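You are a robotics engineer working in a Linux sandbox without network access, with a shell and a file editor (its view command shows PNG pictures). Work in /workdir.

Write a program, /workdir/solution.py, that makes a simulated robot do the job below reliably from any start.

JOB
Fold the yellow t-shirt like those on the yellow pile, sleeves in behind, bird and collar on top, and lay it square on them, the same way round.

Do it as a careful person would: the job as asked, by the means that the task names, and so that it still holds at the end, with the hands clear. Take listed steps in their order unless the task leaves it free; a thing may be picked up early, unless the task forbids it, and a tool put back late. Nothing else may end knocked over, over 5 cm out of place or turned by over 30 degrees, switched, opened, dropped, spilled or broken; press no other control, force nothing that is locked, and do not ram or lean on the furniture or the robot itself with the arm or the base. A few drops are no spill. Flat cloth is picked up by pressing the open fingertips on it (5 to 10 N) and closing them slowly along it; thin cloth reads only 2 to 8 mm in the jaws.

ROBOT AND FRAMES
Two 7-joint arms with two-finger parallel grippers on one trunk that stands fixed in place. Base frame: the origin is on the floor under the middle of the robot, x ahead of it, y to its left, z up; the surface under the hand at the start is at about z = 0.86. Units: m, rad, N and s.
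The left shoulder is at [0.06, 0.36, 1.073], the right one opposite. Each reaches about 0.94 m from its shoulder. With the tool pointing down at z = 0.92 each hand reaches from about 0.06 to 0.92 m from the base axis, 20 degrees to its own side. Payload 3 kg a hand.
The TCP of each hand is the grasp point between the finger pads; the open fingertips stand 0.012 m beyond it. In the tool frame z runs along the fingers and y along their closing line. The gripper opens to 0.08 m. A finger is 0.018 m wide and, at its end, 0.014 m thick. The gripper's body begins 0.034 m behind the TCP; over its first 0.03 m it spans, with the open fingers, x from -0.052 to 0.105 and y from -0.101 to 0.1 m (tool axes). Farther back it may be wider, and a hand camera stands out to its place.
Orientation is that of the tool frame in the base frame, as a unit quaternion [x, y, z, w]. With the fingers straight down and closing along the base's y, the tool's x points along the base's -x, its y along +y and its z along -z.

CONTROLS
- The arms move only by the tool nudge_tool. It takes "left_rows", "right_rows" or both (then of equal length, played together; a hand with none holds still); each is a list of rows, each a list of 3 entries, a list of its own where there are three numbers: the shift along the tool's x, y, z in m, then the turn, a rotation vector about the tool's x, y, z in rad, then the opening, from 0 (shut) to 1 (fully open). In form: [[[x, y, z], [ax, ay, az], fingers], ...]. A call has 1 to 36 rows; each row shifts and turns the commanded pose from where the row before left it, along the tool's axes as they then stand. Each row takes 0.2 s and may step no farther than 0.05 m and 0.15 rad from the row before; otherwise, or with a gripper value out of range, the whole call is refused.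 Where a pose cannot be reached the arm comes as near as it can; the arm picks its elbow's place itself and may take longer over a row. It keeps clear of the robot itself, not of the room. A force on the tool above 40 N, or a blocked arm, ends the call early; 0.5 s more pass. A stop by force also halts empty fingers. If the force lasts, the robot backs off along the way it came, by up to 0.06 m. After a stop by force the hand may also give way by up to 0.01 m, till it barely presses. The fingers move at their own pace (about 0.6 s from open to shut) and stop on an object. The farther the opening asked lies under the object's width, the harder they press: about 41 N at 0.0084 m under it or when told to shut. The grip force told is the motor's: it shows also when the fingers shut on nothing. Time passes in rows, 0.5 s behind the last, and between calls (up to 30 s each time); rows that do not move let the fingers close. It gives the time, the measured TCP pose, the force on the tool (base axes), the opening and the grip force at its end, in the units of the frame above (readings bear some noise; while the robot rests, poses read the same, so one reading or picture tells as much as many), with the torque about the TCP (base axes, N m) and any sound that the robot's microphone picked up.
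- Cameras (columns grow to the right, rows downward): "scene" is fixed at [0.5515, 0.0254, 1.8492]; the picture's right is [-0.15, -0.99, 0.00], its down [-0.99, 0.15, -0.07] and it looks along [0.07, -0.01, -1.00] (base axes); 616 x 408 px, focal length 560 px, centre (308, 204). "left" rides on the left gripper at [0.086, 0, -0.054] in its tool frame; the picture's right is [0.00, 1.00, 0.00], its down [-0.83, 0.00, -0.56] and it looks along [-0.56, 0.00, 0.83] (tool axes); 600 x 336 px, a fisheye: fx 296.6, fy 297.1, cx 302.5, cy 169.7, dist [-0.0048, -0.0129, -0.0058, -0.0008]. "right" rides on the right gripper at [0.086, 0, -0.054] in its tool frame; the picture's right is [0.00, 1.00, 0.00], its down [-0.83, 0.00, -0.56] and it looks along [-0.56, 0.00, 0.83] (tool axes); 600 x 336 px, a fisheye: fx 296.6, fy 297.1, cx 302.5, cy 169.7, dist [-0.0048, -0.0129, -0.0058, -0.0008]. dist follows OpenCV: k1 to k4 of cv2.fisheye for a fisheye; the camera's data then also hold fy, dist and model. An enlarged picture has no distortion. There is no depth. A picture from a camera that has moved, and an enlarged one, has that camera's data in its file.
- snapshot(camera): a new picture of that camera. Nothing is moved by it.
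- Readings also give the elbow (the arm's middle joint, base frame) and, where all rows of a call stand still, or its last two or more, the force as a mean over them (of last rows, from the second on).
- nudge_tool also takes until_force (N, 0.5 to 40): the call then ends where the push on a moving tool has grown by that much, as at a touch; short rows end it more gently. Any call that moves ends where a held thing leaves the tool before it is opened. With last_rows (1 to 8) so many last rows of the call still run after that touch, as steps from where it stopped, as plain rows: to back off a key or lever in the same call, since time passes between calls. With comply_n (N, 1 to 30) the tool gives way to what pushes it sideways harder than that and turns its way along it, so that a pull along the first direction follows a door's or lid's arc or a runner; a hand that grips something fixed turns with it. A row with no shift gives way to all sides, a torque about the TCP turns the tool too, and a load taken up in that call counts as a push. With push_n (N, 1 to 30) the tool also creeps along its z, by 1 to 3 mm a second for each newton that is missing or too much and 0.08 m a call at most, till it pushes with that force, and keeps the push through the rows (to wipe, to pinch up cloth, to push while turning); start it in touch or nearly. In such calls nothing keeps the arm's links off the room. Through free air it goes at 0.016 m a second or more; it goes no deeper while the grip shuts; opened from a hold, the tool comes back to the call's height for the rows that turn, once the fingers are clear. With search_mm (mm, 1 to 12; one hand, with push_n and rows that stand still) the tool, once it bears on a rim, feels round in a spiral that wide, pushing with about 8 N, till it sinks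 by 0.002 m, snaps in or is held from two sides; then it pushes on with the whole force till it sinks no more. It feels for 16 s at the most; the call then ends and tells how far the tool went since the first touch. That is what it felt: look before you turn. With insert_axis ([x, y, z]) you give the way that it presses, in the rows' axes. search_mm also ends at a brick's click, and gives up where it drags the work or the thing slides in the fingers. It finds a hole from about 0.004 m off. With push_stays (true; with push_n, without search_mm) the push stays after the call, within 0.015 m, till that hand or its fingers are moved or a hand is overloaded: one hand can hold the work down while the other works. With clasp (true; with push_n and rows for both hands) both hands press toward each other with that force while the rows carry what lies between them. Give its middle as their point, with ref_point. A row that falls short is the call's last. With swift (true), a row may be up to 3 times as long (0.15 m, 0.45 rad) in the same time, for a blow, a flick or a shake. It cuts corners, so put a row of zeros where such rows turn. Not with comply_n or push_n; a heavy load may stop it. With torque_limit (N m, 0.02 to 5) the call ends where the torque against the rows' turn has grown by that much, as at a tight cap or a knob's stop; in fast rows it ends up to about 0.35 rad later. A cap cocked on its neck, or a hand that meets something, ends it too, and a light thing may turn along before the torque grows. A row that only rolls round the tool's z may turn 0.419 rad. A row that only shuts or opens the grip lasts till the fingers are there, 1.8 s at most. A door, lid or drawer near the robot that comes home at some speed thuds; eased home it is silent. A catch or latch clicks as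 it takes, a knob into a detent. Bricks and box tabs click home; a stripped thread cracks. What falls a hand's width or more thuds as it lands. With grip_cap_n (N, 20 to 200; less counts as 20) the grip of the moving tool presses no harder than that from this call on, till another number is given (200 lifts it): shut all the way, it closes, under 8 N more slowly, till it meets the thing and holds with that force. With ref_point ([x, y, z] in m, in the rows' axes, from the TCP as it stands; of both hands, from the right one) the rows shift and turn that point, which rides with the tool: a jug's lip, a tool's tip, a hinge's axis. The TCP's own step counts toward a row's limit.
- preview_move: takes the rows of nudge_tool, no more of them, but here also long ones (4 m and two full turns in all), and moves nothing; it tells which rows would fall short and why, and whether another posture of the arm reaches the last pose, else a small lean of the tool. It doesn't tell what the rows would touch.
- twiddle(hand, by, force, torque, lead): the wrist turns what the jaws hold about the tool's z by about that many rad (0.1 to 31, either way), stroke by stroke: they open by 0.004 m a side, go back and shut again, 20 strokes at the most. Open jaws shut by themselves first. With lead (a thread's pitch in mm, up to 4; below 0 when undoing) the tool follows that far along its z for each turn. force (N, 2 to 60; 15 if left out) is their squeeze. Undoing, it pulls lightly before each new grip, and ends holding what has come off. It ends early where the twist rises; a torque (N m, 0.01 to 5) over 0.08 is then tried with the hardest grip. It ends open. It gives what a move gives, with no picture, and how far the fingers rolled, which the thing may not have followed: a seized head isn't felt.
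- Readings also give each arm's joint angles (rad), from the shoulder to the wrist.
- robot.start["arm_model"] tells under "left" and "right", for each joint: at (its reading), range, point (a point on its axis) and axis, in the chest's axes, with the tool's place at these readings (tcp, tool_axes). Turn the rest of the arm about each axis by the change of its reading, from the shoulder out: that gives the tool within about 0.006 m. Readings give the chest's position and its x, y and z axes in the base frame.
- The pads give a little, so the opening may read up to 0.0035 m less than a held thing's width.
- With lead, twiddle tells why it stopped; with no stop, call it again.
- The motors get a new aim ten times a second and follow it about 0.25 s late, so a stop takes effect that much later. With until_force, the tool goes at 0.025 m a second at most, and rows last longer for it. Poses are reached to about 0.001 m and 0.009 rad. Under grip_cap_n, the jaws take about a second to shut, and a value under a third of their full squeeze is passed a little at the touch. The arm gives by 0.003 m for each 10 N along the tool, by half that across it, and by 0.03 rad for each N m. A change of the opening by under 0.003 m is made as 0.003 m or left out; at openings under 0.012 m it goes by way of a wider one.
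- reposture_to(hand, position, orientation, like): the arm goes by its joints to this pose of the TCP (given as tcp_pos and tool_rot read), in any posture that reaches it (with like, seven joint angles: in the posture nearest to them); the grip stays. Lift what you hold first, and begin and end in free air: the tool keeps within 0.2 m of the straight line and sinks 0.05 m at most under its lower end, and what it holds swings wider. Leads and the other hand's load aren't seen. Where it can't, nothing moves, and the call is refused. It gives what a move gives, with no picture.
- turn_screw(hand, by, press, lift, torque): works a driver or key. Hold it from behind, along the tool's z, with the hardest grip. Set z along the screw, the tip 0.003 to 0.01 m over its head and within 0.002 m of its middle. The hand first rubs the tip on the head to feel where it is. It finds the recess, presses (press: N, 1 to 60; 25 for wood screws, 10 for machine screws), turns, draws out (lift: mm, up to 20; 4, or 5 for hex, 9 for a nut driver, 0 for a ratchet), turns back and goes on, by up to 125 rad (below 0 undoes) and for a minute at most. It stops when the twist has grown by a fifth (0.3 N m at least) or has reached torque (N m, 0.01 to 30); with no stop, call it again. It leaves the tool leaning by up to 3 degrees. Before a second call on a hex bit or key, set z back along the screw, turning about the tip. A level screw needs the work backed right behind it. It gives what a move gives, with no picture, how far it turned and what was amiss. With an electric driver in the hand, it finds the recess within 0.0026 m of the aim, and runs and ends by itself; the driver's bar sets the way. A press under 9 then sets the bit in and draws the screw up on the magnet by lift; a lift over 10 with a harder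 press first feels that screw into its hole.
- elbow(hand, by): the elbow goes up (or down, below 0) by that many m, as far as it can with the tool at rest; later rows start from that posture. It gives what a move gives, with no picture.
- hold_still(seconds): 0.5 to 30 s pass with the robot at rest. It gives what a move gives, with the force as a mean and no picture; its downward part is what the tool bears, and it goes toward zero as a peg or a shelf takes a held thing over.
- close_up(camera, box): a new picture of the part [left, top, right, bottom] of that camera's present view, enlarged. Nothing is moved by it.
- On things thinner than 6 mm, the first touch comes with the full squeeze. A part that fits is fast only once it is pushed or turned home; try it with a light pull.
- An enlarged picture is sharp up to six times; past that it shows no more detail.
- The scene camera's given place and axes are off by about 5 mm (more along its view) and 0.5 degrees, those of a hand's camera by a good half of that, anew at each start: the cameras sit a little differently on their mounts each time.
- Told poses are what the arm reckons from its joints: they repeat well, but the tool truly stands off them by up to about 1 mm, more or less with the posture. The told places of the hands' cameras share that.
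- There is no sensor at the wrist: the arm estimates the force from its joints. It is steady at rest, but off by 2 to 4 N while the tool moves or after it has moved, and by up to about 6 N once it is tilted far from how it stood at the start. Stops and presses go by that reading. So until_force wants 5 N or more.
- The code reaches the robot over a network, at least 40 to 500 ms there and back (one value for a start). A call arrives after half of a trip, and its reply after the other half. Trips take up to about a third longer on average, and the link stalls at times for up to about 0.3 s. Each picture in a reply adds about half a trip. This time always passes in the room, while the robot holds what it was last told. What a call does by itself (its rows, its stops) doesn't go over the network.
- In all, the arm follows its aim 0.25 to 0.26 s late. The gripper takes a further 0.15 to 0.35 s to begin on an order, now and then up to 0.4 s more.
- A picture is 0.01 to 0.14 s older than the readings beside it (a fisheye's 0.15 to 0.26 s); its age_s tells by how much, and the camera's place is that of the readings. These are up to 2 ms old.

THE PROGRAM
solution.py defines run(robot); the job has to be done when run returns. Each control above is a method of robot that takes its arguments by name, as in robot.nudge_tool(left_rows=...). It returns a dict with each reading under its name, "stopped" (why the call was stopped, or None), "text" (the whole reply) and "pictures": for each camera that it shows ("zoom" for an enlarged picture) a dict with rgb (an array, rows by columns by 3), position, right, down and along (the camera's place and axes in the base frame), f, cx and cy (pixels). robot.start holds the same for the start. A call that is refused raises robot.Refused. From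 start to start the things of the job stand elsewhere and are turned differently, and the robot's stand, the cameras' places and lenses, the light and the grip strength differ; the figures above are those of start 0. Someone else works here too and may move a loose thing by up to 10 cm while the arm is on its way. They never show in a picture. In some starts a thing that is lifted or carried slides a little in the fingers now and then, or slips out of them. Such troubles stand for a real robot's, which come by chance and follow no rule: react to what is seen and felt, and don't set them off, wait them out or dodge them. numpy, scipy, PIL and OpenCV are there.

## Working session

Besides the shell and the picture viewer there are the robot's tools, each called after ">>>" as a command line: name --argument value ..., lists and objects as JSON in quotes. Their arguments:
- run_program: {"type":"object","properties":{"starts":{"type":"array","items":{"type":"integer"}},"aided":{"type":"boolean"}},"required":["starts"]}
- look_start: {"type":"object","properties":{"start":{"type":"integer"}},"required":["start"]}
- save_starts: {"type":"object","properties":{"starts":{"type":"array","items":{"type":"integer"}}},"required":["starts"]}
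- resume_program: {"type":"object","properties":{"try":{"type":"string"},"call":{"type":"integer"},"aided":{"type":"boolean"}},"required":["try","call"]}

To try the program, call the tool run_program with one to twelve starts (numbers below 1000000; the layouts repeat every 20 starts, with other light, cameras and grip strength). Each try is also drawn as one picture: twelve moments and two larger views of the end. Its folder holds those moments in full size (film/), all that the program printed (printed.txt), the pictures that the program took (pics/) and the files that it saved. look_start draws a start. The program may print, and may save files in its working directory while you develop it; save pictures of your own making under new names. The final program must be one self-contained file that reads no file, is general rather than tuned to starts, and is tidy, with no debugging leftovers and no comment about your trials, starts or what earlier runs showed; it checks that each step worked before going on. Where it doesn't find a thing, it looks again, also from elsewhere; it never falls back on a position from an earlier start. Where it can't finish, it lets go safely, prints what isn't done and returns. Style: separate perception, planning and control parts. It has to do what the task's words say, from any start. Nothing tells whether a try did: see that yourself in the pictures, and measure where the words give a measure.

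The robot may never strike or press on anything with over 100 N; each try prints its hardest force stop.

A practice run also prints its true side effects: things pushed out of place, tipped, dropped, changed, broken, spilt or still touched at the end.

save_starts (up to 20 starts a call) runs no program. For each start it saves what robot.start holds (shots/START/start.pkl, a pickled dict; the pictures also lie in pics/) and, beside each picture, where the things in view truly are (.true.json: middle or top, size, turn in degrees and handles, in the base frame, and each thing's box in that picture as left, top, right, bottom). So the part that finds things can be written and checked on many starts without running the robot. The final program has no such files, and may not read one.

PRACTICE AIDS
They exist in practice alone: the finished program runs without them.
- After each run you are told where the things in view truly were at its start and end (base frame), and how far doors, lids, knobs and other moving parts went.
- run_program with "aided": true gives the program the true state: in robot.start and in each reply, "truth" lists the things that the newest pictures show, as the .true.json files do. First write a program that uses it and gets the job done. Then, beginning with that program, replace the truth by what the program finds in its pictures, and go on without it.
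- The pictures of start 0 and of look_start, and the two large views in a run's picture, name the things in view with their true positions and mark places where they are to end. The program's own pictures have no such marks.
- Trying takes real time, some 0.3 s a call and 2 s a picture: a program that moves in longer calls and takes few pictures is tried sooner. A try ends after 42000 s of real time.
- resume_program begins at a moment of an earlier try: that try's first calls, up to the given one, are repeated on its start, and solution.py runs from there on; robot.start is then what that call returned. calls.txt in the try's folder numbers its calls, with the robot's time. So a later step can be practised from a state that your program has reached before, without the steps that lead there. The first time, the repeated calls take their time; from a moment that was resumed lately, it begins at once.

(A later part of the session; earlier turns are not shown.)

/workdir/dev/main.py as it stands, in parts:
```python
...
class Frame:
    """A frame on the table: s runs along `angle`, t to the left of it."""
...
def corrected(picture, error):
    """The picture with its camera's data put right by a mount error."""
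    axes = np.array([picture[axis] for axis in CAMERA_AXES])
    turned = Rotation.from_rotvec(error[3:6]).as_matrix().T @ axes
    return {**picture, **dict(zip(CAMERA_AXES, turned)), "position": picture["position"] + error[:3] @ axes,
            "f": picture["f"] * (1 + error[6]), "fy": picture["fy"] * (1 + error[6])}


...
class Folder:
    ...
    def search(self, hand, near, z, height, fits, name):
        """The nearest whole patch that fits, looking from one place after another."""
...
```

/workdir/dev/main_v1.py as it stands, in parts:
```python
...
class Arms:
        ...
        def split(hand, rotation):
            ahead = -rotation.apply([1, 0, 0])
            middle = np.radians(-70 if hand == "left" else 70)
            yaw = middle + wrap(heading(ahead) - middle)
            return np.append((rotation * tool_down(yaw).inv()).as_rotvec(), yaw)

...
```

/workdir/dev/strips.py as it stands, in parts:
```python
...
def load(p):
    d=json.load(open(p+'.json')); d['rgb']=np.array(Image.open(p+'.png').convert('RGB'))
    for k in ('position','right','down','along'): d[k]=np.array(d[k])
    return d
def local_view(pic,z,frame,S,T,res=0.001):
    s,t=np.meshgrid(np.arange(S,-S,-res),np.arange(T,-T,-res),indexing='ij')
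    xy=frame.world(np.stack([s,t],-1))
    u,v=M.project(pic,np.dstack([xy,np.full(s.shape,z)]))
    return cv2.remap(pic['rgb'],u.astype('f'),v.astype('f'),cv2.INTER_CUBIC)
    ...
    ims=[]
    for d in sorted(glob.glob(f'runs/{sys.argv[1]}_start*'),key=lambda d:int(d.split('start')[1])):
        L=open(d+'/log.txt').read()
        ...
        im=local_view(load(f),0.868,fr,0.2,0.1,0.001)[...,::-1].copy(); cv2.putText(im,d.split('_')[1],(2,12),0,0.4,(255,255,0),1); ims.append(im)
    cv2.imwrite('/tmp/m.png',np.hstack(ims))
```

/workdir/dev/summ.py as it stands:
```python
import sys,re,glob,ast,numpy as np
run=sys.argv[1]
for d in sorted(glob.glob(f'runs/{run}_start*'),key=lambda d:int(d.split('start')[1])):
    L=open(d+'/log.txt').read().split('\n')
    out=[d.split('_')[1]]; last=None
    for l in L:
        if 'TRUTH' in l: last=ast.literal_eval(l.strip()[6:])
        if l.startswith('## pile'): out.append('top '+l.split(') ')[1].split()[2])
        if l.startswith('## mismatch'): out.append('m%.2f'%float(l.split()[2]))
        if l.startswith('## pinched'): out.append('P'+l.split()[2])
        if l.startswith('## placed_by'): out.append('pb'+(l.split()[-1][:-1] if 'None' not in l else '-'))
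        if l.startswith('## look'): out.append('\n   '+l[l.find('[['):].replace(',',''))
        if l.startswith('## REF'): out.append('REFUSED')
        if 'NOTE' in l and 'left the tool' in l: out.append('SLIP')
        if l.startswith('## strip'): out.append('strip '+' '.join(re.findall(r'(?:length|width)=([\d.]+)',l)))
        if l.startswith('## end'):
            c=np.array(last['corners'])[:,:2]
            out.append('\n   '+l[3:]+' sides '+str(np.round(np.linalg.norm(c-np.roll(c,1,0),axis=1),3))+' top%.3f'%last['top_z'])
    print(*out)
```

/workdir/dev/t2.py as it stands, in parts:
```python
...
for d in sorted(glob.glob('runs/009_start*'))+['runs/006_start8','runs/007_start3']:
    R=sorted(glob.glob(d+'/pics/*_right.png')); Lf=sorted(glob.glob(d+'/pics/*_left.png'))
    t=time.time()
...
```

>>> run_program --starts '[40,41,29,39,51,52,58,42,43,46,48,50]' --aided true

```text
start 40: the program ran to its end; ended at 226 s after 112 calls; force stops 0; side effects: none; picture: runs/012_start40/film.png
truly, at the start (base frame, m): yellow t-shirt middle [0.642, -0.181, 0.862], its own corners (two of the hem, then the upper outer ends) [[0.484, -0.018, 0.862], [0.441, -0.284, 0.865], [0.695, -0.401, 0.863], [0.762, 0.012, 0.863]], the middle of its top edge [0.801, -0.206, 0.862], 100% lying open; folded yellow t-shirt middle [0.588, 0.285, 0.898], turned -109.0 degrees; folded yellow t-shirt middle [0.596, 0.279, 0.878], turned -111.0 degrees; shirt pile board middle [0.599, 0.286, 0.881], turned -110.0 degrees; separated paint bottle middle [0.88, 0.25, 0.908], turned 90.0 degrees; blunt pencil middle [0.851, 0.35, 0.864], turned -84.0 degrees; separated paint bottle middle [0.88, 0.18, 0.908], turned 90.0 degrees; blunt pencil middle [0.851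, 0.39, 0.864], turned -87.0 degrees; blunt pencil middle [0.851, 0.43, 0.864], turned -90.0 degrees
truly, at the end (base frame, m): yellow t-shirt middle [0.582, 0.289, 0.922], its own corners (two of the hem, then the upper outer ends) [[0.675, 0.307, 0.913], [0.635, 0.221, 0.913], [0.622, 0.303, 0.919], [0.601, 0.246, 0.922]], the middle of its top edge [0.667, 0.27, 0.911], 27% lying open; folded yellow t-shirt middle [0.588, 0.285, 0.898], turned -109.0 degrees; folded yellow t-shirt middle [0.596, 0.279, 0.878], turned -111.0 degrees; shirt pile board middle [0.599, 0.286, 0.881], turned -110.0 degrees; separated paint bottle middle [0.88, 0.25, 0.908], turned 90.0 degrees; blunt pencil middle [0.851, 0.35, 0.864], turned -84.0 degrees; separated paint bottle middle [0.88, 0.18, 0.908], turned 90.0 degrees
truly, parts that move: paint shaker switch turns from 0 (shut) to 36 (open) degrees: -0 at the start, -0 to -0 on the way, -0 at the end; ultrasonic run key slides from 0 (shut) to 4 (open) mm: -0 at the start, -0 to -0 on the way, -0 at the end; paint shaker cup turns from 0 (shut) to 360 (open) degrees: -0 at the start, -0 to -0 on the way, -0 at the end; shavings drawer slides from 0 (shut) to 78 (open) mm: 0 at the start, 0 to 0 on the way, 0 at the end
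Done: the shirt lies folded on the pile.

start 41: the program ran to its end; ended at 266 s after 140 calls; force stops 0; side effects: none; picture: runs/012_start41/film.png
truly, at the start (base frame, m): yellow t-shirt middle [0.635, -0.18, 0.862], its own corners (two of the hem, then the upper outer ends) [[0.819, -0.313, 0.862], [0.816, -0.043, 0.865], [0.545, 0.028, 0.863], [0.55, -0.39, 0.863]], the middle of its top edge [0.474, -0.182, 0.862], 100% lying open; folded yellow t-shirt middle [0.591, 0.331, 0.898], turned -85.0 degrees; folded yellow t-shirt middle [0.6, 0.338, 0.878], turned -88.0 degrees; shirt pile board middle [0.6, 0.337, 0.881], turned -86.0 degrees; separated paint bottle middle [0.88, 0.25, 0.908], turned 90.0 degrees; blunt pencil middle [0.851, 0.35, 0.864], turned -84.0 degrees; blunt pencil middle [0.851, 0.39, 0.864], turned -87.0 degrees; separated paint bottle middle [0.88, 0.18, 0.908], turned 90.0 degrees
truly, at the end (base frame, m): yellow t-shirt middle [0.583, 0.332, 0.921], its own corners (two of the hem, then the upper outer ends) [[0.662, 0.389, 0.918], [0.661, 0.289, 0.916], [0.615, 0.362, 0.914], [0.612, 0.308, 0.918]], the middle of its top edge [0.674, 0.345, 0.91], 29% lying open; folded yellow t-shirt middle [0.591, 0.332, 0.898], turned -85.0 degrees; folded yellow t-shirt middle [0.6, 0.338, 0.878], turned -88.0 degrees; shirt pile board middle [0.6, 0.337, 0.881], turned -86.0 degrees; blunt pencil middle [0.851, 0.35, 0.864], turned -84.0 degrees; separated paint bottle middle [0.88, 0.25, 0.908], turned 90.0 degrees; blunt pencil middle [0.851, 0.39, 0.864], turned -87.0 degrees; blunt pencil middle [0.851, 0.43, 0.864], turned -90.0 degrees
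truly, parts that move: ultrasonic run key slides from 0 (shut) to 4 (open) mm: -0 at the start, -0 to -0 on the way, -0 at the end; paint shaker switch turns from 0 (shut) to 36 (open) degrees: -0 at the start, -0 to -0 on the way, -0 at the end; paint shaker cup turns from 0 (shut) to 360 (open) degrees: -0 at the start, -0 to -0 on the way, -0 at the end; shavings drawer slides from 0 (shut) to 78 (open) mm: 0 at the start, 0 to 0 on the way, 0 at the end
Done: the shirt lies folded on the pile.

start 29: the program ran to its end; ended at 195 s after 113 calls; force stops 0; side effects: none; picture: runs/012_start29/film.png
truly, at the start (base frame, m): yellow t-shirt middle [0.642, -0.18, 0.862], its own corners (two of the hem, then the upper outer ends) [[0.481, -0.021, 0.862], [0.443, -0.287, 0.865], [0.699, -0.4, 0.863], [0.759, 0.014, 0.863]], the middle of its top edge [0.802, -0.203, 0.862], 100% lying open; folded yellow t-shirt middle [0.563, 0.301, 0.898], turned -89.0 degrees; folded yellow t-shirt middle [0.571, 0.304, 0.878], turned -91.0 degrees; shirt pile board middle [0.573, 0.306, 0.881], turned -90.0 degrees; airbrush colour cup middle [0.88, 0.01, 0.876], turned 90.0 degrees
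truly, at the end (base frame, m): yellow t-shirt middle [0.553, 0.3, 0.921], its own corners (two of the hem, then the upper outer ends) [[0.635, 0.359, 0.917], [0.635, 0.24, 0.927], [0.595, 0.325, 0.918], [0.594, 0.275, 0.913]], the middle of its top edge [0.643, 0.302, 0.913], 29% lying open; folded yellow t-shirt middle [0.563, 0.301, 0.898], turned -89.0 degrees; folded yellow t-shirt middle [0.571, 0.304, 0.878], turned -91.0 degrees; shirt pile board middle [0.573, 0.306, 0.881], turned -90.0 degrees
truly, parts that move: ultrasonic run key slides from 0 (shut) to 4 (open) mm: -0 at the start, -0 to -0 on the way, -0 at the end; paint shaker switch turns from 0 (shut) to 36 (open) degrees: -0 at the start, -0 to -0 on the way, -0 at the end; paint shaker cup turns from 0 (shut) to 360 (open) degrees: -0 at the start, -0 to -0 on the way, -0 at the end; shavings drawer slides from 0 (shut) to 78 (open) mm: 0 at the start, 0 to 0 on the way, 0 at the end
Done: the shirt lies folded on the pile.

start 39: the program ran to its end; ended at 201 s after 112 calls; force stops 0; side effects: none; picture: runs/012_start39/film.png
truly, at the start (base frame, m): yellow t-shirt middle [0.642, -0.179, 0.862], its own corners (two of the hem, then the upper outer ends) [[0.45, -0.06, 0.862], [0.472, -0.328, 0.865], [0.747, -0.381, 0.863], [0.713, 0.036, 0.863]], the middle of its top edge [0.803, -0.166, 0.862], 100% lying open; folded yellow t-shirt middle [0.581, 0.275, 0.898], turned -87.0 degrees; folded yellow t-shirt middle [0.59, 0.28, 0.878], turned -90.0 degrees; shirt pile board middle [0.591, 0.281, 0.881], turned -88.0 degrees; separated paint bottle middle [0.88, 0.25, 0.908], turned 90.0 degrees; separated paint bottle middle [0.88, 0.18, 0.908],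 turned 90.0 degrees; blunt pencil middle [0.851, 0.35, 0.864], turned -84.0 degrees
truly, at the end (base frame, m): yellow t-shirt middle [0.569, 0.272, 0.923], its own corners (two of the hem, then the upper outer ends) [[0.655, 0.31, 0.919], [0.648, 0.232, 0.919], [0.592, 0.312, 0.923], [0.6, 0.244, 0.921]], the middle of its top edge [0.658, 0.272, 0.915], 27% lying open; folded yellow t-shirt middle [0.581, 0.275, 0.898], turned -87.0 degrees; folded yellow t-shirt middle [0.59, 0.28, 0.878], turned -90.0 degrees; shirt pile board middle [0.591, 0.281, 0.881], turned -88.0 degrees; separated paint bottle middle [0.88, 0.25, 0.908], turned 90.0 degrees
truly, parts that move: paint shaker switch turns from 0 (shut) to 36 (open) degrees: -0 at the start, -0 to -0 on the way, -0 at the end; ultrasonic run key slides from 0 (shut) to 4 (open) mm: -0 at the start, -0 to -0 on the way, -0 at the end; painting bench top left drawer slides from 0 (shut) to 601 (open) mm: 0 at the start, 0 to 0 on the way, 0 at the end; painting bench bottom left drawer slides from 0 (shut) to 601 (open) mm: 0 at the start, 0 to 0 on the way, 0 at the end; painting bench top far left drawer slides from 0 (shut) to 601 (open) mm: 0 at the start, 0 to 0 on the way, 0 at the end; paint shaker cup turns from 0 (shut) to 360 (open) degrees: -0 at the start, -0 to -0 on the way, -0 at the end; shavings drawer slides from 0 (shut) to 78 (open) mm: 0 at the start, 0 to 0 on the way, 0 at the end
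Done: the shirt lies folded on the pile.

start 51: the program ran to its end; ended at 219 s after 112 calls; force stops 0; side effects: none; picture: runs/012_start51/film.png
truly, at the start (base frame, m): yellow t-shirt middle [0.635, -0.18, 0.862], its own corners (two of the hem, then the upper outer ends) [[0.815, -0.317, 0.862], [0.819, -0.048, 0.865], [0.551, 0.031, 0.863], [0.544, -0.387, 0.863]], the middle of its top edge [0.474, -0.177, 0.862], 100% lying open; folded yellow t-shirt middle [0.546, 0.288, 0.898], turned -80.0 degrees; folded yellow t-shirt middle [0.555, 0.298, 0.878], turned -83.0 degrees; shirt pile board middle [0.556, 0.294, 0.881], turned -81.0 degrees
truly, at the end (base frame, m): yellow t-shirt middle [0.542, 0.288, 0.921], its own corners (two of the hem, then the upper outer ends) [[0.608, 0.353, 0.918], [0.629, 0.231, 0.915], [0.587, 0.293, 0.913], [0.593, 0.286, 0.915]], the middle of its top edge [0.631, 0.307, 0.91], 30% lying open; folded yellow t-shirt middle [0.546, 0.288, 0.898], turned -80.0 degrees; folded yellow t-shirt middle [0.555, 0.298, 0.878], turned -83.0 degrees; shirt pile board middle [0.556, 0.294, 0.881], turned -81.0 degrees
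truly, parts that move: painting bench top far left drawer slides from 0 (shut) to 601 (open) mm: 0 at the start, 0 to 0 on the way, 0 at the end; ultrasonic run key slides from 0 (shut) to 4 (open) mm: -0 at the start, -0 to -0 on the way, -0 at the end; paint shaker switch turns from 0 (shut) to 36 (open) degrees: -0 at the start, -0 to -0 on the way, -0 at the end; paint shaker cup turns from 0 (shut) to 360 (open) degrees: -0 at the start, -0 to -0 on the way, -0 at the end
Done: the shirt lies folded on the pile.

start 52: the program ran to its end; ended at 206 s after 113 calls; force stops 0; side effects: none; picture: runs/012_start52/film.png
truly, at the start (base frame, m): yellow t-shirt middle [0.635, -0.181, 0.862], its own corners (two of the hem, then the upper outer ends) [[0.835, -0.287, 0.862], [0.795, -0.021, 0.865], [0.517, 0.013, 0.863], [0.579, -0.4, 0.863]], the middle of its top edge [0.476, -0.204, 0.862], 100% lying open; folded yellow t-shirt middle [0.582, 0.321, 0.898], turned -82.0 degrees; folded yellow t-shirt middle [0.592, 0.33, 0.878], turned -84.0 degrees; shirt pile board middle [0.592, 0.327, 0.881], turned -83.0 degrees
truly, at the end (base frame, m): yellow t-shirt middle [0.569, 0.321, 0.921], its own corners (two of the hem, then the upper outer ends) [[0.641, 0.39, 0.915], [0.659, 0.275, 0.912], [0.589, 0.365, 0.917], [0.592, 0.288, 0.92]], the middle of its top edge [0.658, 0.337, 0.91], 28% lying open; folded yellow t-shirt middle [0.582, 0.321, 0.898], turned -82.0 degrees; folded yellow t-shirt middle [0.592, 0.33, 0.878], turned -84.0 degrees; shirt pile board middle [0.592, 0.327, 0.881], turned -83.0 degrees; blunt pencil middle [0.851, 0.35, 0.864], turned -84.0 degrees; separated paint bottle middle [0.88, 0.25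, 0.908], turned 90.0 degrees; blunt pencil middle [0.851, 0.39, 0.864], turned -87.0 degrees
truly, parts that move: ultrasonic run key slides from 0 (shut) to 4 (open) mm: -0 at the start, -0 to -0 on the way, -0 at the end; paint shaker switch turns from 0 (shut) to 36 (open) degrees: -0 at the start, -0 to -0 on the way, -0 at the end; paint shaker cup turns from 0 (shut) to 360 (open) degrees: -0 at the start, -0 to -0 on the way, -0 at the end; shavings drawer slides from 0 (shut) to 78 (open) mm: 0 at the start, 0 to 0 on the way, 0 at the end
Done: the shirt lies folded on the pile.

start 58: the program ran to its end; ended at 213 s after 112 calls; force stops 0; side effects: none; picture: runs/012_start58/film.png
truly, at the start (base frame, m): yellow t-shirt middle [0.635, -0.18, 0.862], its own corners (two of the hem, then the upper outer ends) [[0.804, -0.331, 0.862], [0.829, -0.063, 0.865], [0.567, 0.037, 0.863], [0.528, -0.38, 0.863]], the middle of its top edge [0.475, -0.165, 0.862], 100% lying open; folded yellow t-shirt middle [0.577, 0.3, 0.898], turned -76.0 degrees; folded yellow t-shirt middle [0.585, 0.312, 0.878], turned -78.0 degrees; shirt pile board middle [0.586, 0.307, 0.881], turned -77.0 degrees; blunt pencil middle [0.851, 0.35, 0.864], turned -84.0 degrees; blunt pencil middle [0.851, 0.39, 0.864], turned -87.0 degrees; separated paint bottle middle [0.88, 0.25, 0.908], turned 90.0 degrees; blunt pencil middle [0.851, 0.43, 0.864], turned -90.0 degrees
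truly, at the end (base frame, m): yellow t-shirt middle [0.569, 0.3, 0.923], its own corners (two of the hem, then the upper outer ends) [[0.639, 0.363, 0.916], [0.659, 0.271, 0.917], [0.599, 0.34, 0.918], [0.602, 0.267, 0.93]], the middle of its top edge [0.653, 0.322, 0.912], 27% lying open; folded yellow t-shirt middle [0.577, 0.3, 0.898], turned -76.0 degrees; folded yellow t-shirt middle [0.585, 0.312, 0.878], turned -78.0 degrees; shirt pile board middle [0.586, 0.307, 0.881], turned -77.0 degrees; separated paint bottle middle [0.88, 0.25, 0.908], turned 90.0 degrees
truly, parts that move: ultrasonic run key slides from 0 (shut) to 4 (open) mm: -0 at the start, -0 to -0 on the way, -0 at the end; paint shaker switch turns from 0 (shut) to 36 (open) degrees: -0 at the start, -0 to -0 on the way, -0 at the end; paint shaker cup turns from 0 (shut) to 360 (open) degrees: -0 at the start, -0 to -0 on the way, -0 at the end; shavings drawer slides from 0 (shut) to 78 (open) mm: 0 at the start, 0 to 0 on the way, 0 at the end
Done: the shirt lies folded on the pile.

start 42: the program ran to its end; ended at 281 s after 144 calls; force stops 0; side effects: none; picture: runs/012_start42/film.png
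truly, at the start (base frame, m): yellow t-shirt middle [0.642, -0.18, 0.862], its own corners (two of the hem, then the upper outer ends) [[0.462, -0.042, 0.862], [0.458, -0.312, 0.865], [0.727, -0.391, 0.863], [0.733, 0.028, 0.863]], the middle of its top edge [0.803, -0.183, 0.862], 100% lying open; folded yellow t-shirt middle [0.588, 0.3, 0.898], turned -66.0 degrees; folded yellow t-shirt middle [0.593, 0.312, 0.878], turned -69.0 degrees; shirt pile board middle [0.595, 0.308, 0.881], turned -67.0 degrees; separated paint bottle middle [0.88, 0.25, 0.908], turned 90.0 degrees; separated paint bottle middle [0.88, 0.18, 0.908], turned 90.0 degrees; blunt pencil middle [0.851, 0.35, 0.864], turned -84.0 degrees; blunt pencil middle [0.851, 0.39, 0.864], turned -87.0 degrees; blunt pencil middle [0.851, 0.43, 0.864], turned -90.0 degrees; airbrush colour cup middle [0.88, 0.07, 0.876], turned 90.0 degrees
truly, at the end (base frame, m): yellow t-shirt middle [0.58, 0.296, 0.919], its own corners (two of the hem, then the upper outer ends) [[0.627, 0.412, 0.912], [0.685, 0.271, 0.92], [0.586, 0.336, 0.917], [0.62, 0.281, 0.913]], the middle of its top edge [0.659, 0.329, 0.912], 30% lying open; folded yellow t-shirt middle [0.588, 0.3, 0.898], turned -66.0 degrees; folded yellow t-shirt middle [0.593, 0.312, 0.878], turned -69.0 degrees; shirt pile board middle [0.595, 0.308, 0.881], turned -67.0 degrees; separated paint bottle middle [0.88, 0.25, 0.908], turned 90.0 degrees; blunt pencil middle [0.851, 0.35, 0.864], turned -84.0 degrees; blunt pencil middle [0.851, 0.39, 0.864], turned -87.0 degrees
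truly, parts that move: paint shaker switch turns from 0 (shut) to 36 (open) degrees: -0 at the start, -0 to -0 on the way, -0 at the end; ultrasonic run key slides from 0 (shut) to 4 (open) mm: -0 at the start, -0 to -0 on the way, -0 at the end; paint shaker cup turns from 0 (shut) to 360 (open) degrees: -0 at the start, -0 to -0 on the way, -0 at the end; painting bench top left drawer slides from 0 (shut) to 601 (open) mm: 0 at the start, 0 to 0 on the way, 0 at the end; painting bench bottom left drawer slides from 0 (shut) to 601 (open) mm: 0 at the start, 0 to 0 on the way, 0 at the end; painting bench top far left drawer slides from 0 (shut) to 601 (open) mm: 0 at the start, 0 to 0 on the way, 0 at the end; painting bench bottom far left drawer slides from 0 (shut) to 601 (open) mm: 0 at the start, 0 to 0 on the way, 0 at the end; shavings drawer slides from 0 (shut) to 78 (open) mm: 0 at the start, 0 to 0 on the way, 0 at the end
Done: the shirt lies folded on the pile.

start 43: the program ran to its end; ended at 198 s after 112 calls; force stops 0; side effects: none; picture: runs/012_start43/film.png
truly, at the start (base frame, m): yellow t-shirt middle [0.642, -0.18, 0.862], its own corners (two of the hem, then the upper outer ends) [[0.452, -0.056, 0.862], [0.469, -0.325, 0.865], [0.743, -0.383, 0.863], [0.717, 0.035, 0.863]], the middle of its top edge [0.803, -0.17, 0.862], 100% lying open; folded yellow t-shirt middle [0.591, 0.313, 0.898], turned -102.0 degrees; folded yellow t-shirt middle [0.599, 0.307, 0.878], turned -104.0 degrees; shirt pile board middle [0.602, 0.316, 0.881], turned -103.0 degrees; airbrush colour cup middle [0.88, 0.01, 0.876], turned 90.0 degrees; airbrush colour cup middle [0.88, 0.07, 0.876], turned 90.0 degrees; ultrasonic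 run key middle [0.971, -0.042, 0.89], slid to -0.0 (shut 0.0, open 0.004)
truly, at the end (base frame, m): yellow t-shirt middle [0.583, 0.317, 0.923], its own corners (two of the hem, then the upper outer ends) [[0.68, 0.351, 0.915], [0.655, 0.238, 0.919], [0.607, 0.351, 0.923], [0.612, 0.298, 0.923]], the middle of its top edge [0.666, 0.301, 0.912], 27% lying open; folded yellow t-shirt middle [0.591, 0.313, 0.898], turned -102.0 degrees; folded yellow t-shirt middle [0.599, 0.307, 0.878], turned -104.0 degrees; shirt pile board middle [0.602, 0.316, 0.881], turned -103.0 degrees; separated paint bottle middle [0.88, 0.25, 0.908], turned 90.0 degrees; blunt pencil middle [0.851, 0.35, 0.864], turned -84.0 degrees; blunt pencil middle [0.851, 0.39, 0.864], turned -87.0 degrees
truly, parts that move: ultrasonic run key slides from 0 (shut) to 4 (open) mm: -0 at the start, -0 to -0 on the way, -0 at the end; paint shaker switch turns from 0 (shut) to 36 (open) degrees: -0 at the start, -0 to -0 on the way, -0 at the end; paint shaker cup turns from 0 (shut) to 360 (open) degrees: -0 at the start, -0 to -0 on the way, -0 at the end; painting bench top left drawer slides from 0 (shut) to 601 (open) mm: 0 at the start, 0 to 0 on the way, 0 at the end; painting bench bottom left drawer slides from 0 (shut) to 601 (open) mm: 0 at the start, 0 to 0 on the way, 0 at the end; painting bench top far left drawer slides from 0 (shut) to 601 (open) mm: 0 at the start, 0 to 0 on the way, 0 at the end; painting bench bottom far left drawer slides from 0 (shut) to 601 (open) mm: 0 at the start, 0 to 0 on the way, 0 at the end; shavings drawer slides from 0 (shut) to 78 (open) mm: 0 at the start, 0 to 0 on the way, 0 at the end
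Done: the shirt lies folded on the pile.

start 46: the program ran to its end; ended at 275 s after 144 calls; force stops 0; side effects: none; picture: runs/012_start46/film.png
truly, at the start (base frame, m): yellow t-shirt middle [0.635, -0.18, 0.862], its own corners (two of the hem, then the upper outer ends) [[0.802, -0.333, 0.862], [0.831, -0.065, 0.865], [0.57, 0.038, 0.863], [0.525, -0.378, 0.863]], the middle of its top edge [0.475, -0.162, 0.862], 100% lying open; folded yellow t-shirt middle [0.578, 0.255, 0.898], turned -98.0 degrees; folded yellow t-shirt middle [0.586, 0.251, 0.878], turned -101.0 degrees; shirt pile board middle [0.589, 0.259, 0.881], turned -100.0 degrees; blunt pencil middle [0.851, 0.35, 0.864], turned -84.0 degrees; blunt pencil middle [0.851, 0.39, 0.864], turned -87.0 degrees; separated paint bottle middle [0.88, 0.25, 0.908], turned 90.0 degrees; blunt pencil middle [0.851, 0.43, 0.864], turned -90.0 degrees; separated paint bottle middle [0.88, 0.18, 0.908], turned 90.0 degrees; airbrush colour cup middle [0.88, 0.01, 0.876], turned 90.0 degrees
truly, at the end (base frame, m): yellow t-shirt middle [0.564, 0.26, 0.919], its own corners (two of the hem, then the upper outer ends) [[0.656, 0.298, 0.914], [0.63, 0.182, 0.918], [0.603, 0.273, 0.913], [0.599, 0.222, 0.917]], the middle of its top edge [0.654, 0.255, 0.91], 29% lying open; folded yellow t-shirt middle [0.579, 0.256, 0.898], turned -98.0 degrees; folded yellow t-shirt middle [0.587, 0.251, 0.878], turned -101.0 degrees; shirt pile board middle [0.589, 0.259, 0.881], turned -100.0 degrees; separated paint bottle middle [0.88, 0.25, 0.908], turned 90.0 degrees; separated paint bottle middle [0.88, 0.18, 0.908], turned 90.0 degrees
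truly, parts that move: paint shaker switch turns from 0 (shut) to 36 (open) degrees: -0 at the start, -0 to -0 on the way, -0 at the end; ultrasonic run key slides from 0 (shut) to 4 (open) mm: -0 at the start, -0 to -0 on the way, -0 at the end; paint shaker cup turns from 0 (shut) to 360 (open) degrees: -0 at the start, -0 to -0 on the way, -0 at the end; shavings drawer slides from 0 (shut) to 78 (open) mm: 0 at the start, 0 to 0 on the way, 0 at the end
Done: the shirt lies folded on the pile.

start 48: the program ran to its end; ended at 259 s after 138 calls; force stops 0; side effects: none; picture: runs/012_start48/film.png
truly, at the start (base frame, m): yellow t-shirt middle [0.635, -0.179, 0.862], its own corners (two of the hem, then the upper outer ends) [[0.793, -0.342, 0.862], [0.837, -0.076, 0.865], [0.582, 0.042, 0.863], [0.514, -0.371, 0.863]], the middle of its top edge [0.476, -0.153, 0.862], 100% lying open; folded yellow t-shirt middle [0.598, 0.32, 0.898], turned -80.0 degrees; folded yellow t-shirt middle [0.607, 0.33, 0.878], turned -83.0 degrees; shirt pile board middle [0.607, 0.326, 0.881], turned -81.0 degrees; airbrush colour cup middle [0.88, 0.01, 0.876], turned 90.0 degrees; airbrush colour cup middle [0.88, 0.07, 0.876], turned 90.0 degrees; separated paint bottle middle [0.88, 0.25, 0.908], turned 90.0 degrees; blunt pencil middle [0.851, 0.35, 0.864], turned -84.0 degrees; blunt pencil middle [0.851, 0.39, 0.864], turned -87.0 degrees
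truly, at the end (base frame, m): yellow t-shirt middle [0.592, 0.322, 0.92], its own corners (two of the hem, then the upper outer ends) [[0.656, 0.373, 0.917], [0.67, 0.304, 0.917], [0.629, 0.353, 0.915], [0.648, 0.311, 0.926]], the middle of its top edge [0.68, 0.338, 0.91], 29% lying open; folded yellow t-shirt middle [0.598, 0.32, 0.898], turned -80.0 degrees; folded yellow t-shirt middle [0.607, 0.33, 0.878], turned -83.0 degrees; shirt pile board middle [0.607, 0.326, 0.881], turned -81.0 degrees; separated paint bottle middle [0.88, 0.25, 0.908], turned 90.0 degrees; blunt pencil middle [0.851, 0.35, 0.864], turned -84.0 degrees; blunt pencil middle [0.851, 0.39, 0.864], turned -87.0 degrees; blunt pencil middle [0.851, 0.43, 0.864], turned -90.0 degrees; separated paint bottle middle [0.88, 0.18, 0.908], turned 90.0 degrees
truly, parts that move: paint shaker switch turns from 0 (shut) to 36 (open) degrees: -0 at the start, -0 to -0 on the way, -0 at the end; ultrasonic run key slides from 0 (shut) to 4 (open) mm: -0 at the start, -0 to -0 on the way, -0 at the end; paint shaker cup turns from 0 (shut) to 360 (open) degrees: -0 at the start, -0 to -0 on the way, -0 at the end; shavings drawer slides from 0 (shut) to 78 (open) mm: 0 at the start, 0 to 0 on the way, 0 at the end
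Done: the shirt lies folded on the pile.

start 50: the program ran to its end; ended at 227 s after 112 calls; force stops 0; side effects: none; picture: runs/012_start50/film.png
truly, at the start (base frame, m): yellow t-shirt middle [0.642, -0.18, 0.862], its own corners (two of the hem, then the upper outer ends) [[0.47, -0.032, 0.862], [0.451, -0.301, 0.865], [0.714, -0.395, 0.863], [0.745, 0.022, 0.863]], the middle of its top edge [0.803, -0.192, 0.862], 100% lying open; folded yellow t-shirt middle [0.552, 0.231, 0.898], turned -89.0 degrees; folded yellow t-shirt middle [0.56, 0.233, 0.878], turned -92.0 degrees; shirt pile board middle [0.563, 0.236, 0.881], turned -91.0 degrees; separated paint bottle middle [0.88, 0.25, 0.908], turned 90.0 degrees; blunt pencil middle [0.851, 0.35, 0.864], turned -84.0 degrees; blunt pencil middle [0.851, 0.39, 0.864], turned -87.0 degrees; separated paint bottle middle [0.88, 0.18, 0.908], turned 90.0 degrees
truly, at the end (base frame, m): yellow t-shirt middle [0.541, 0.23, 0.922], its own corners (two of the hem, then the upper outer ends) [[0.628, 0.275, 0.918], [0.628, 0.187, 0.916], [0.553, 0.261, 0.921], [0.587, 0.199, 0.927]], the middle of its top edge [0.629, 0.224, 0.917], 27% lying open; folded yellow t-shirt middle [0.554, 0.231, 0.898], turned -88.0 degrees; folded yellow t-shirt middle [0.562, 0.235, 0.878], turned -91.0 degrees; shirt pile board middle [0.564, 0.236, 0.881], turned -90.0 degrees
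truly, parts that move: ultrasonic run key slides from 0 (shut) to 4 (open) mm: -0 at the start, -0 to -0 on the way, -0 at the end; paint shaker switch turns from 0 (shut) to 36 (open) degrees: -0 at the start, -0 to -0 on the way, -0 at the end; paint shaker cup turns from 0 (shut) to 360 (open) degrees: -0 at the start, -0 to -0 on the way, -0 at the end
Done: the shirt lies folded on the pile.
```

```bash
cd /workdir && python - <<'E'
s=open('dev/summ.py').read()
s=s.replace("out.append('\\n   '+l[3:]+' sides '","out.append('\\n   '+re.sub(r'Slab.*?length=','',l[3:])+' sides '")
s=s.replace("        if l.startswith('## pile')","        if l.startswith('## variant'): out.append(l[11:l.rfind('[')])\n        if l.startswith('## pile')")
open('dev/summ.py','w').write(s)
E
cat > dev/ends.py <<'E'
import sys,glob,re,ast; sys.path.insert(0,'dev')
import numpy as np, cv2, json
import main as M
from strips import load, local_view
ims=[]
only=[int(a) for a in sys.argv[2:]]
for d in sorted(glob.glob(f'runs/{sys.argv[1]}_start*'),key=lambda d:int(d.split('start')[1])):
    L=open(d+'/log.txt').read()
    if '## end' not in L or (only and int(d.split('start')[1]) not in only): continue
    n=int(d.split('start')[1])%20
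    T=json.load(open(glob.glob(f'shots/{n}/pics/*left.true.json')[0]))['things']+json.load(open(glob.glob(f'shots/{n}/pics/*scene.true.json')[0]))['things']
    pl=max([x for x in T if x['name'].startswith('folded')],key=lambda x:x['centre'][2])
    fr=M.Frame(np.array(pl['centre'][:2]),np.radians(pl['yaw']+90))
    cal=np.array(re.search(r'## calib \d \[(.*?)\]',L)[1].split(),float)
    for k,m in enumerate(re.finditer('## end',L)):
        f=sorted(glob.glob(d+'/pics/*_left.png'))[L[:m.start()].count("snapshot {'camera': 'left'}")][:-4]
        im=local_view(M.corrected(load(f),cal),0.925,fr,0.12,0.12,0.0009)[...,::-1].copy()
        c=im.shape[0]/2
        for a,b,col in ((0.089,0.0815,(255,255,255)),(0.114,0.1065,(0,0,255))): cv2.rectangle(im,(int(c-b/0.0009),int(c-a/0.0009)),(int(c+b/0.0009),int(c+a/0.0009)),col,1)
        cv2.putText(im,d.split('_')[1]+' pat'*k,(2,12),0,0.45,(255,255,0),1)
        sides=[cv2.resize(cv2.imread(d+f'/p{k+1}_side_{h}.jpg')[::-1,::-1][30:180,140:465],(im.shape[1],123),interpolation=cv2.INTER_AREA) for h in ('left','right')]
        ims.append(np.vstack([im]+sides))
cols=min(6,len(ims))
while len(ims)%cols: ims.append(np.zeros_like(ims[0]))
cv2.imwrite('/tmp/m.png',np.vstack([np.hstack(ims[i:i+cols]) for i in range(0,len(ims),cols)]))
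E
python dev/summ.py 012; python dev/ends.py 012
```

```text
start29 17 None  top 0.9056 pb0.0019 
   [[134 134 134 212 140] [133 133 134 212 138]] m0.00 m0.00 P3.7/3.7 pb0.0014 
   [[75 72 72 69 68] [132 132 135 213 139]] m0.00 m0.00 P3.4/3.7 pb0.0018 
   [[70 68 66 66 67] [86 84 78 73 67]] strip 0.3432 0.1449 m0.00 m0.00 P5.3/8.7 pb0.0064 pb0.0039 
   end [] 0.1744, width=0.1579) [-0.0883 -0.087 ] [0.0912 0.088 ] [-0.0294 -0.0008] sides [0.148 0.142 0.151 0.167] top0.946
start39 4 None  top 0.9068 pb0.0008 
   [[134 134 134 212 139] [134 134 134 213 143]] m0.00 m0.00 P3.2/4.0 pb0.0009 
   [[77 75 70 69 68] [133 133 133 215 144]] m0.00 m0.00 P3.4/3.2 pb0.0006 
   [[81 76 70 64 59] [66 69 70 71 74]] strip 0.3449 0.1397 m0.00 m0.00 P6.8/7.6 pb0.0065 pb0.0024 
   end [] 0.1766, width=0.1499) [-0.0936 -0.081 ] [0.0891 0.0771] [-0.0308 -0.005 ] sides [0.152 0.137 0.153 0.144] top0.944
start40 16 None  top 0.9051 pb0.0006 
   [[133 133 133 211 134] [133 133 133 211 134]] m0.00 m0.00 P3.5/3.6 pb0.0013 
   [[73 71 69 68 68] [132 132 134 211 134]] m0.00 m0.00 P2.4/3.9 pb0.0013 
   [[72 66 62 58 55] [76 74 74 72 70]] strip 0.3404 0.1357 m0.00 m0.00 P6.3/6.0 pb0.0057 pb0.0019 
   end [] 0.1711, width=0.1477) [-0.0871 -0.0768] [0.0893 0.0826] [-0.0222  0.0063] sides [0.129 0.153 0.159 0.147] top0.944
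start41 8 {'PAT': (0.05, 0.115, [0.03, -0.045], 12), 'TAPER': 0.007}  top 0.9051 pb0.0018 
   [[133 134 133 213 142] [134 133 134 213 141]] m0.00 m0.00 P3.2/3.2 REFUSED pb0.0009 
   [[132 134 135 213 139] [80 74 71 66 59]] m0.00 m0.00 P3.6/3.4 pb0.0007 
   [[81 77 72 67 67] [80 76 73 67 64]] strip 0.3437 0.1435 m0.01 m0.00 P6.5/6.8 pb0.0061 pb- 
   end [] 0.1831, width=0.1500) [-0.0892 -0.0763] [0.1018 0.0809] [-0.0232  0.0044] sides [0.159 0.138 0.156 0.15 ] top0.942 
   end [] 0.1787, width=0.1491) [-0.0895 -0.0773] [0.0948 0.0805] [-0.0244  0.0033] sides [0.159 0.146 0.153 0.151] top0.940
start42 6 {'PAT': (0.02, 0.115, [0.04, 0.0, -0.035, -0.065], 10), 'TAPER': 0.007}  top 0.9052 pb0.0012 
   [[133 134 134 212 137] [133 133 133 212 139]] m0.00 m0.00 P4.8/3.6 pb0.0002 
   [[78 74 70 68 66] [133 132 134 214 140]] m0.00 m0.00 P3.4/3.4 pb0.0003 
   [[71 68 65 62 62] [88 81 74 70 66]] strip 0.3449 0.1398 m0.00 m0.00 P6.2/6.5 pb0.0039 pb- 
   end [] 0.1736, width=0.1600) [-0.0888 -0.0856] [0.0897 0.0933] [-0.0322 -0.0036] sides [0.156 0.13  0.146 0.19 ] top0.943 
   end [] 0.1715, width=0.1606) [-0.0907 -0.086 ] [0.0865 0.0929] [-0.0337 -0.0047] sides [0.161 0.138 0.151 0.186] top0.939
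start43 13 None  top 0.9049 pb0.0008 
   [[133 133 133 211 135] [133 133 133 211 137]] m0.00 m0.00 P3.9/3.6 pb0.0005 
   [[74 70 67 67 67] [132 133 135 212 136]] m0.00 m0.00 P3.4/3.9 pb0.0006 
   [[63 61 59 59 60] [87 82 75 71 65]] strip 0.3413 0.1362 m0.00 m0.00 P6.2/7.3 pb0.0068 pb0.0024 
   end [] 0.1738, width=0.1447) [-0.0923 -0.0773] [0.0857 0.0824] [-0.0287  0.0008] sides [0.131 0.152 0.161 0.155] top0.946
start46 6 {'PAT': (0.02, 0.115, [0.04, 0.0, -0.035, -0.065], 10), 'TAPER': 0.007}  top 0.9056 pb0.0010 
   [[133 133 133 212 138] [133 133 133 213 139]] m0.00 m0.00 P3.4/3.1 pb0.0024 
   [[132 133 135 212 134] [80 74 70 65 60]] m0.00 m0.00 P3.4/3.1 pb0.0031 
   [[73 73 70 70 71] [87 81 73 65 58]] strip 0.3420 0.1436 m0.00 m0.00 P6.8/7.0 pb0.0072 pb0.0024 
   end [] 0.1754, width=0.1576) [-0.0947 -0.0894] [0.0856 0.0881] [-0.0304  0.0045] sides [0.145 0.133 0.178 0.149] top0.946 
   end [] 0.1743, width=0.1579) [-0.0981 -0.089 ] [0.0835 0.0887] [-0.0328  0.0065] sides [0.14  0.137 0.179 0.151] top0.938
start48 11 {'PAT': (0.05, 0.115, [0.03, -0.045], 12)}  top 0.9047 pb0.0009 
   [[133 133 133 212 139] [133 133 134 213 139]] m0.00 m0.00 P2.7/3.2 pb0.0005 
   [[134 134 134 212 129] [75 72 71 67 64]] m0.00 m0.00 P3.2/3.0 pb0.0013 
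   [[75 76 74 77 79] [81 76 70 61 56]] strip 0.3439 0.1438 m0.00 m0.00 P5.1/5.1 pb0.0064 pb- 
   end [] 0.1708, width=0.1521) [-0.0866 -0.0773] [0.0886 0.0863] [-0.0194  0.0003] sides [0.147 0.14  0.153 0.171] top0.946 
   end [] 0.1742, width=0.1508) [-0.0907 -0.0767] [0.0874 0.0898] [-0.0203 -0.0006] sides [0.149 0.139 0.155 0.172] top0.939
start50 4 None  top 0.9060 pb0.0014 
   [[133 133 133 211 137] [133 133 133 211 137]] m0.00 m0.00 P3.1/3.5 pb0.0013 
   [[79 76 75 71 70] [132 133 134 213 136]] m0.00 m0.00 P3.1/4.3 pb0.0012 
   [[73 70 68 65 66] [80 78 73 69 66]] strip 0.3432 0.1412 m0.00 m0.00 P8.2/6.2 pb0.0065 pb0.0045 
   end [] 0.1758, width=0.1493) [-0.0919 -0.0782] [0.088  0.0814] [-0.0297 -0.007 ] sides [0.153 0.14  0.153 0.149] top0.945
start51 15 None  top 0.9049 pb0.0005 
   [[134 133 134 213 146] [133 134 134 212 145]] m0.00 m0.00 P2.9/3.1 pb0.0003 
   [[135 134 135 212 139] [79 74 71 69 64]] m0.00 m0.00 P3.2/3.2 pb0.0010 
   [[81 83 79 77 77] [80 76 68 65 61]] strip 0.3453 0.1489 m0.00 m0.00 P5.3/4.9 pb0.0039 pb0.0025 
   end [] 0.1770, width=0.1601) [-0.0863 -0.0885] [0.0972 0.0889] [-0.0202 -0.0029] sides [0.152 0.146 0.143 0.175] top0.945
start52 14 None  top 0.9053 pb0.0019 
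   [[133 134 134 211 144] [133 134 134 212 143]] m0.00 m0.00 P3.0/3.0 pb0.0003 
   [[134 134 135 212 141] [78 73 70 68 64]] m0.00 m0.00 P3.0/3.0 pb0.0006 
   [[82 79 76 73 72] [76 69 68 64 60]] strip 0.3430 0.1423 m0.00 m0.00 P6.8/6.5 pb0.0054 pb- 
   end [] 0.1732, width=0.1545) [-0.0915 -0.0831] [0.0859 0.0851] [-0.0301  0.0029] sides [0.158 0.139 0.141 0.157] top0.945
start58 14 None  top 0.9045 pb0.0010 
   [[133 134 133 211 143] [134 133 133 212 142]] m0.00 m0.00 P3.1/3.7 pb0.0007 
   [[135 134 134 211 132] [75 70 69 66 65]] m0.00 m0.00 P3.7/3.7 pb0.0016 
   [[75 76 74 72 74] [74 70 67 62 60]] strip 0.3442 0.1395 m0.00 m0.00 P7.1/7.1 pb0.0059 pb- 
   end [] 0.1747, width=0.1481) [-0.0886 -0.0797] [0.0923 0.0788] [-0.0274  0.0028] sides [0.153 0.138 0.146 0.156] top0.949
```

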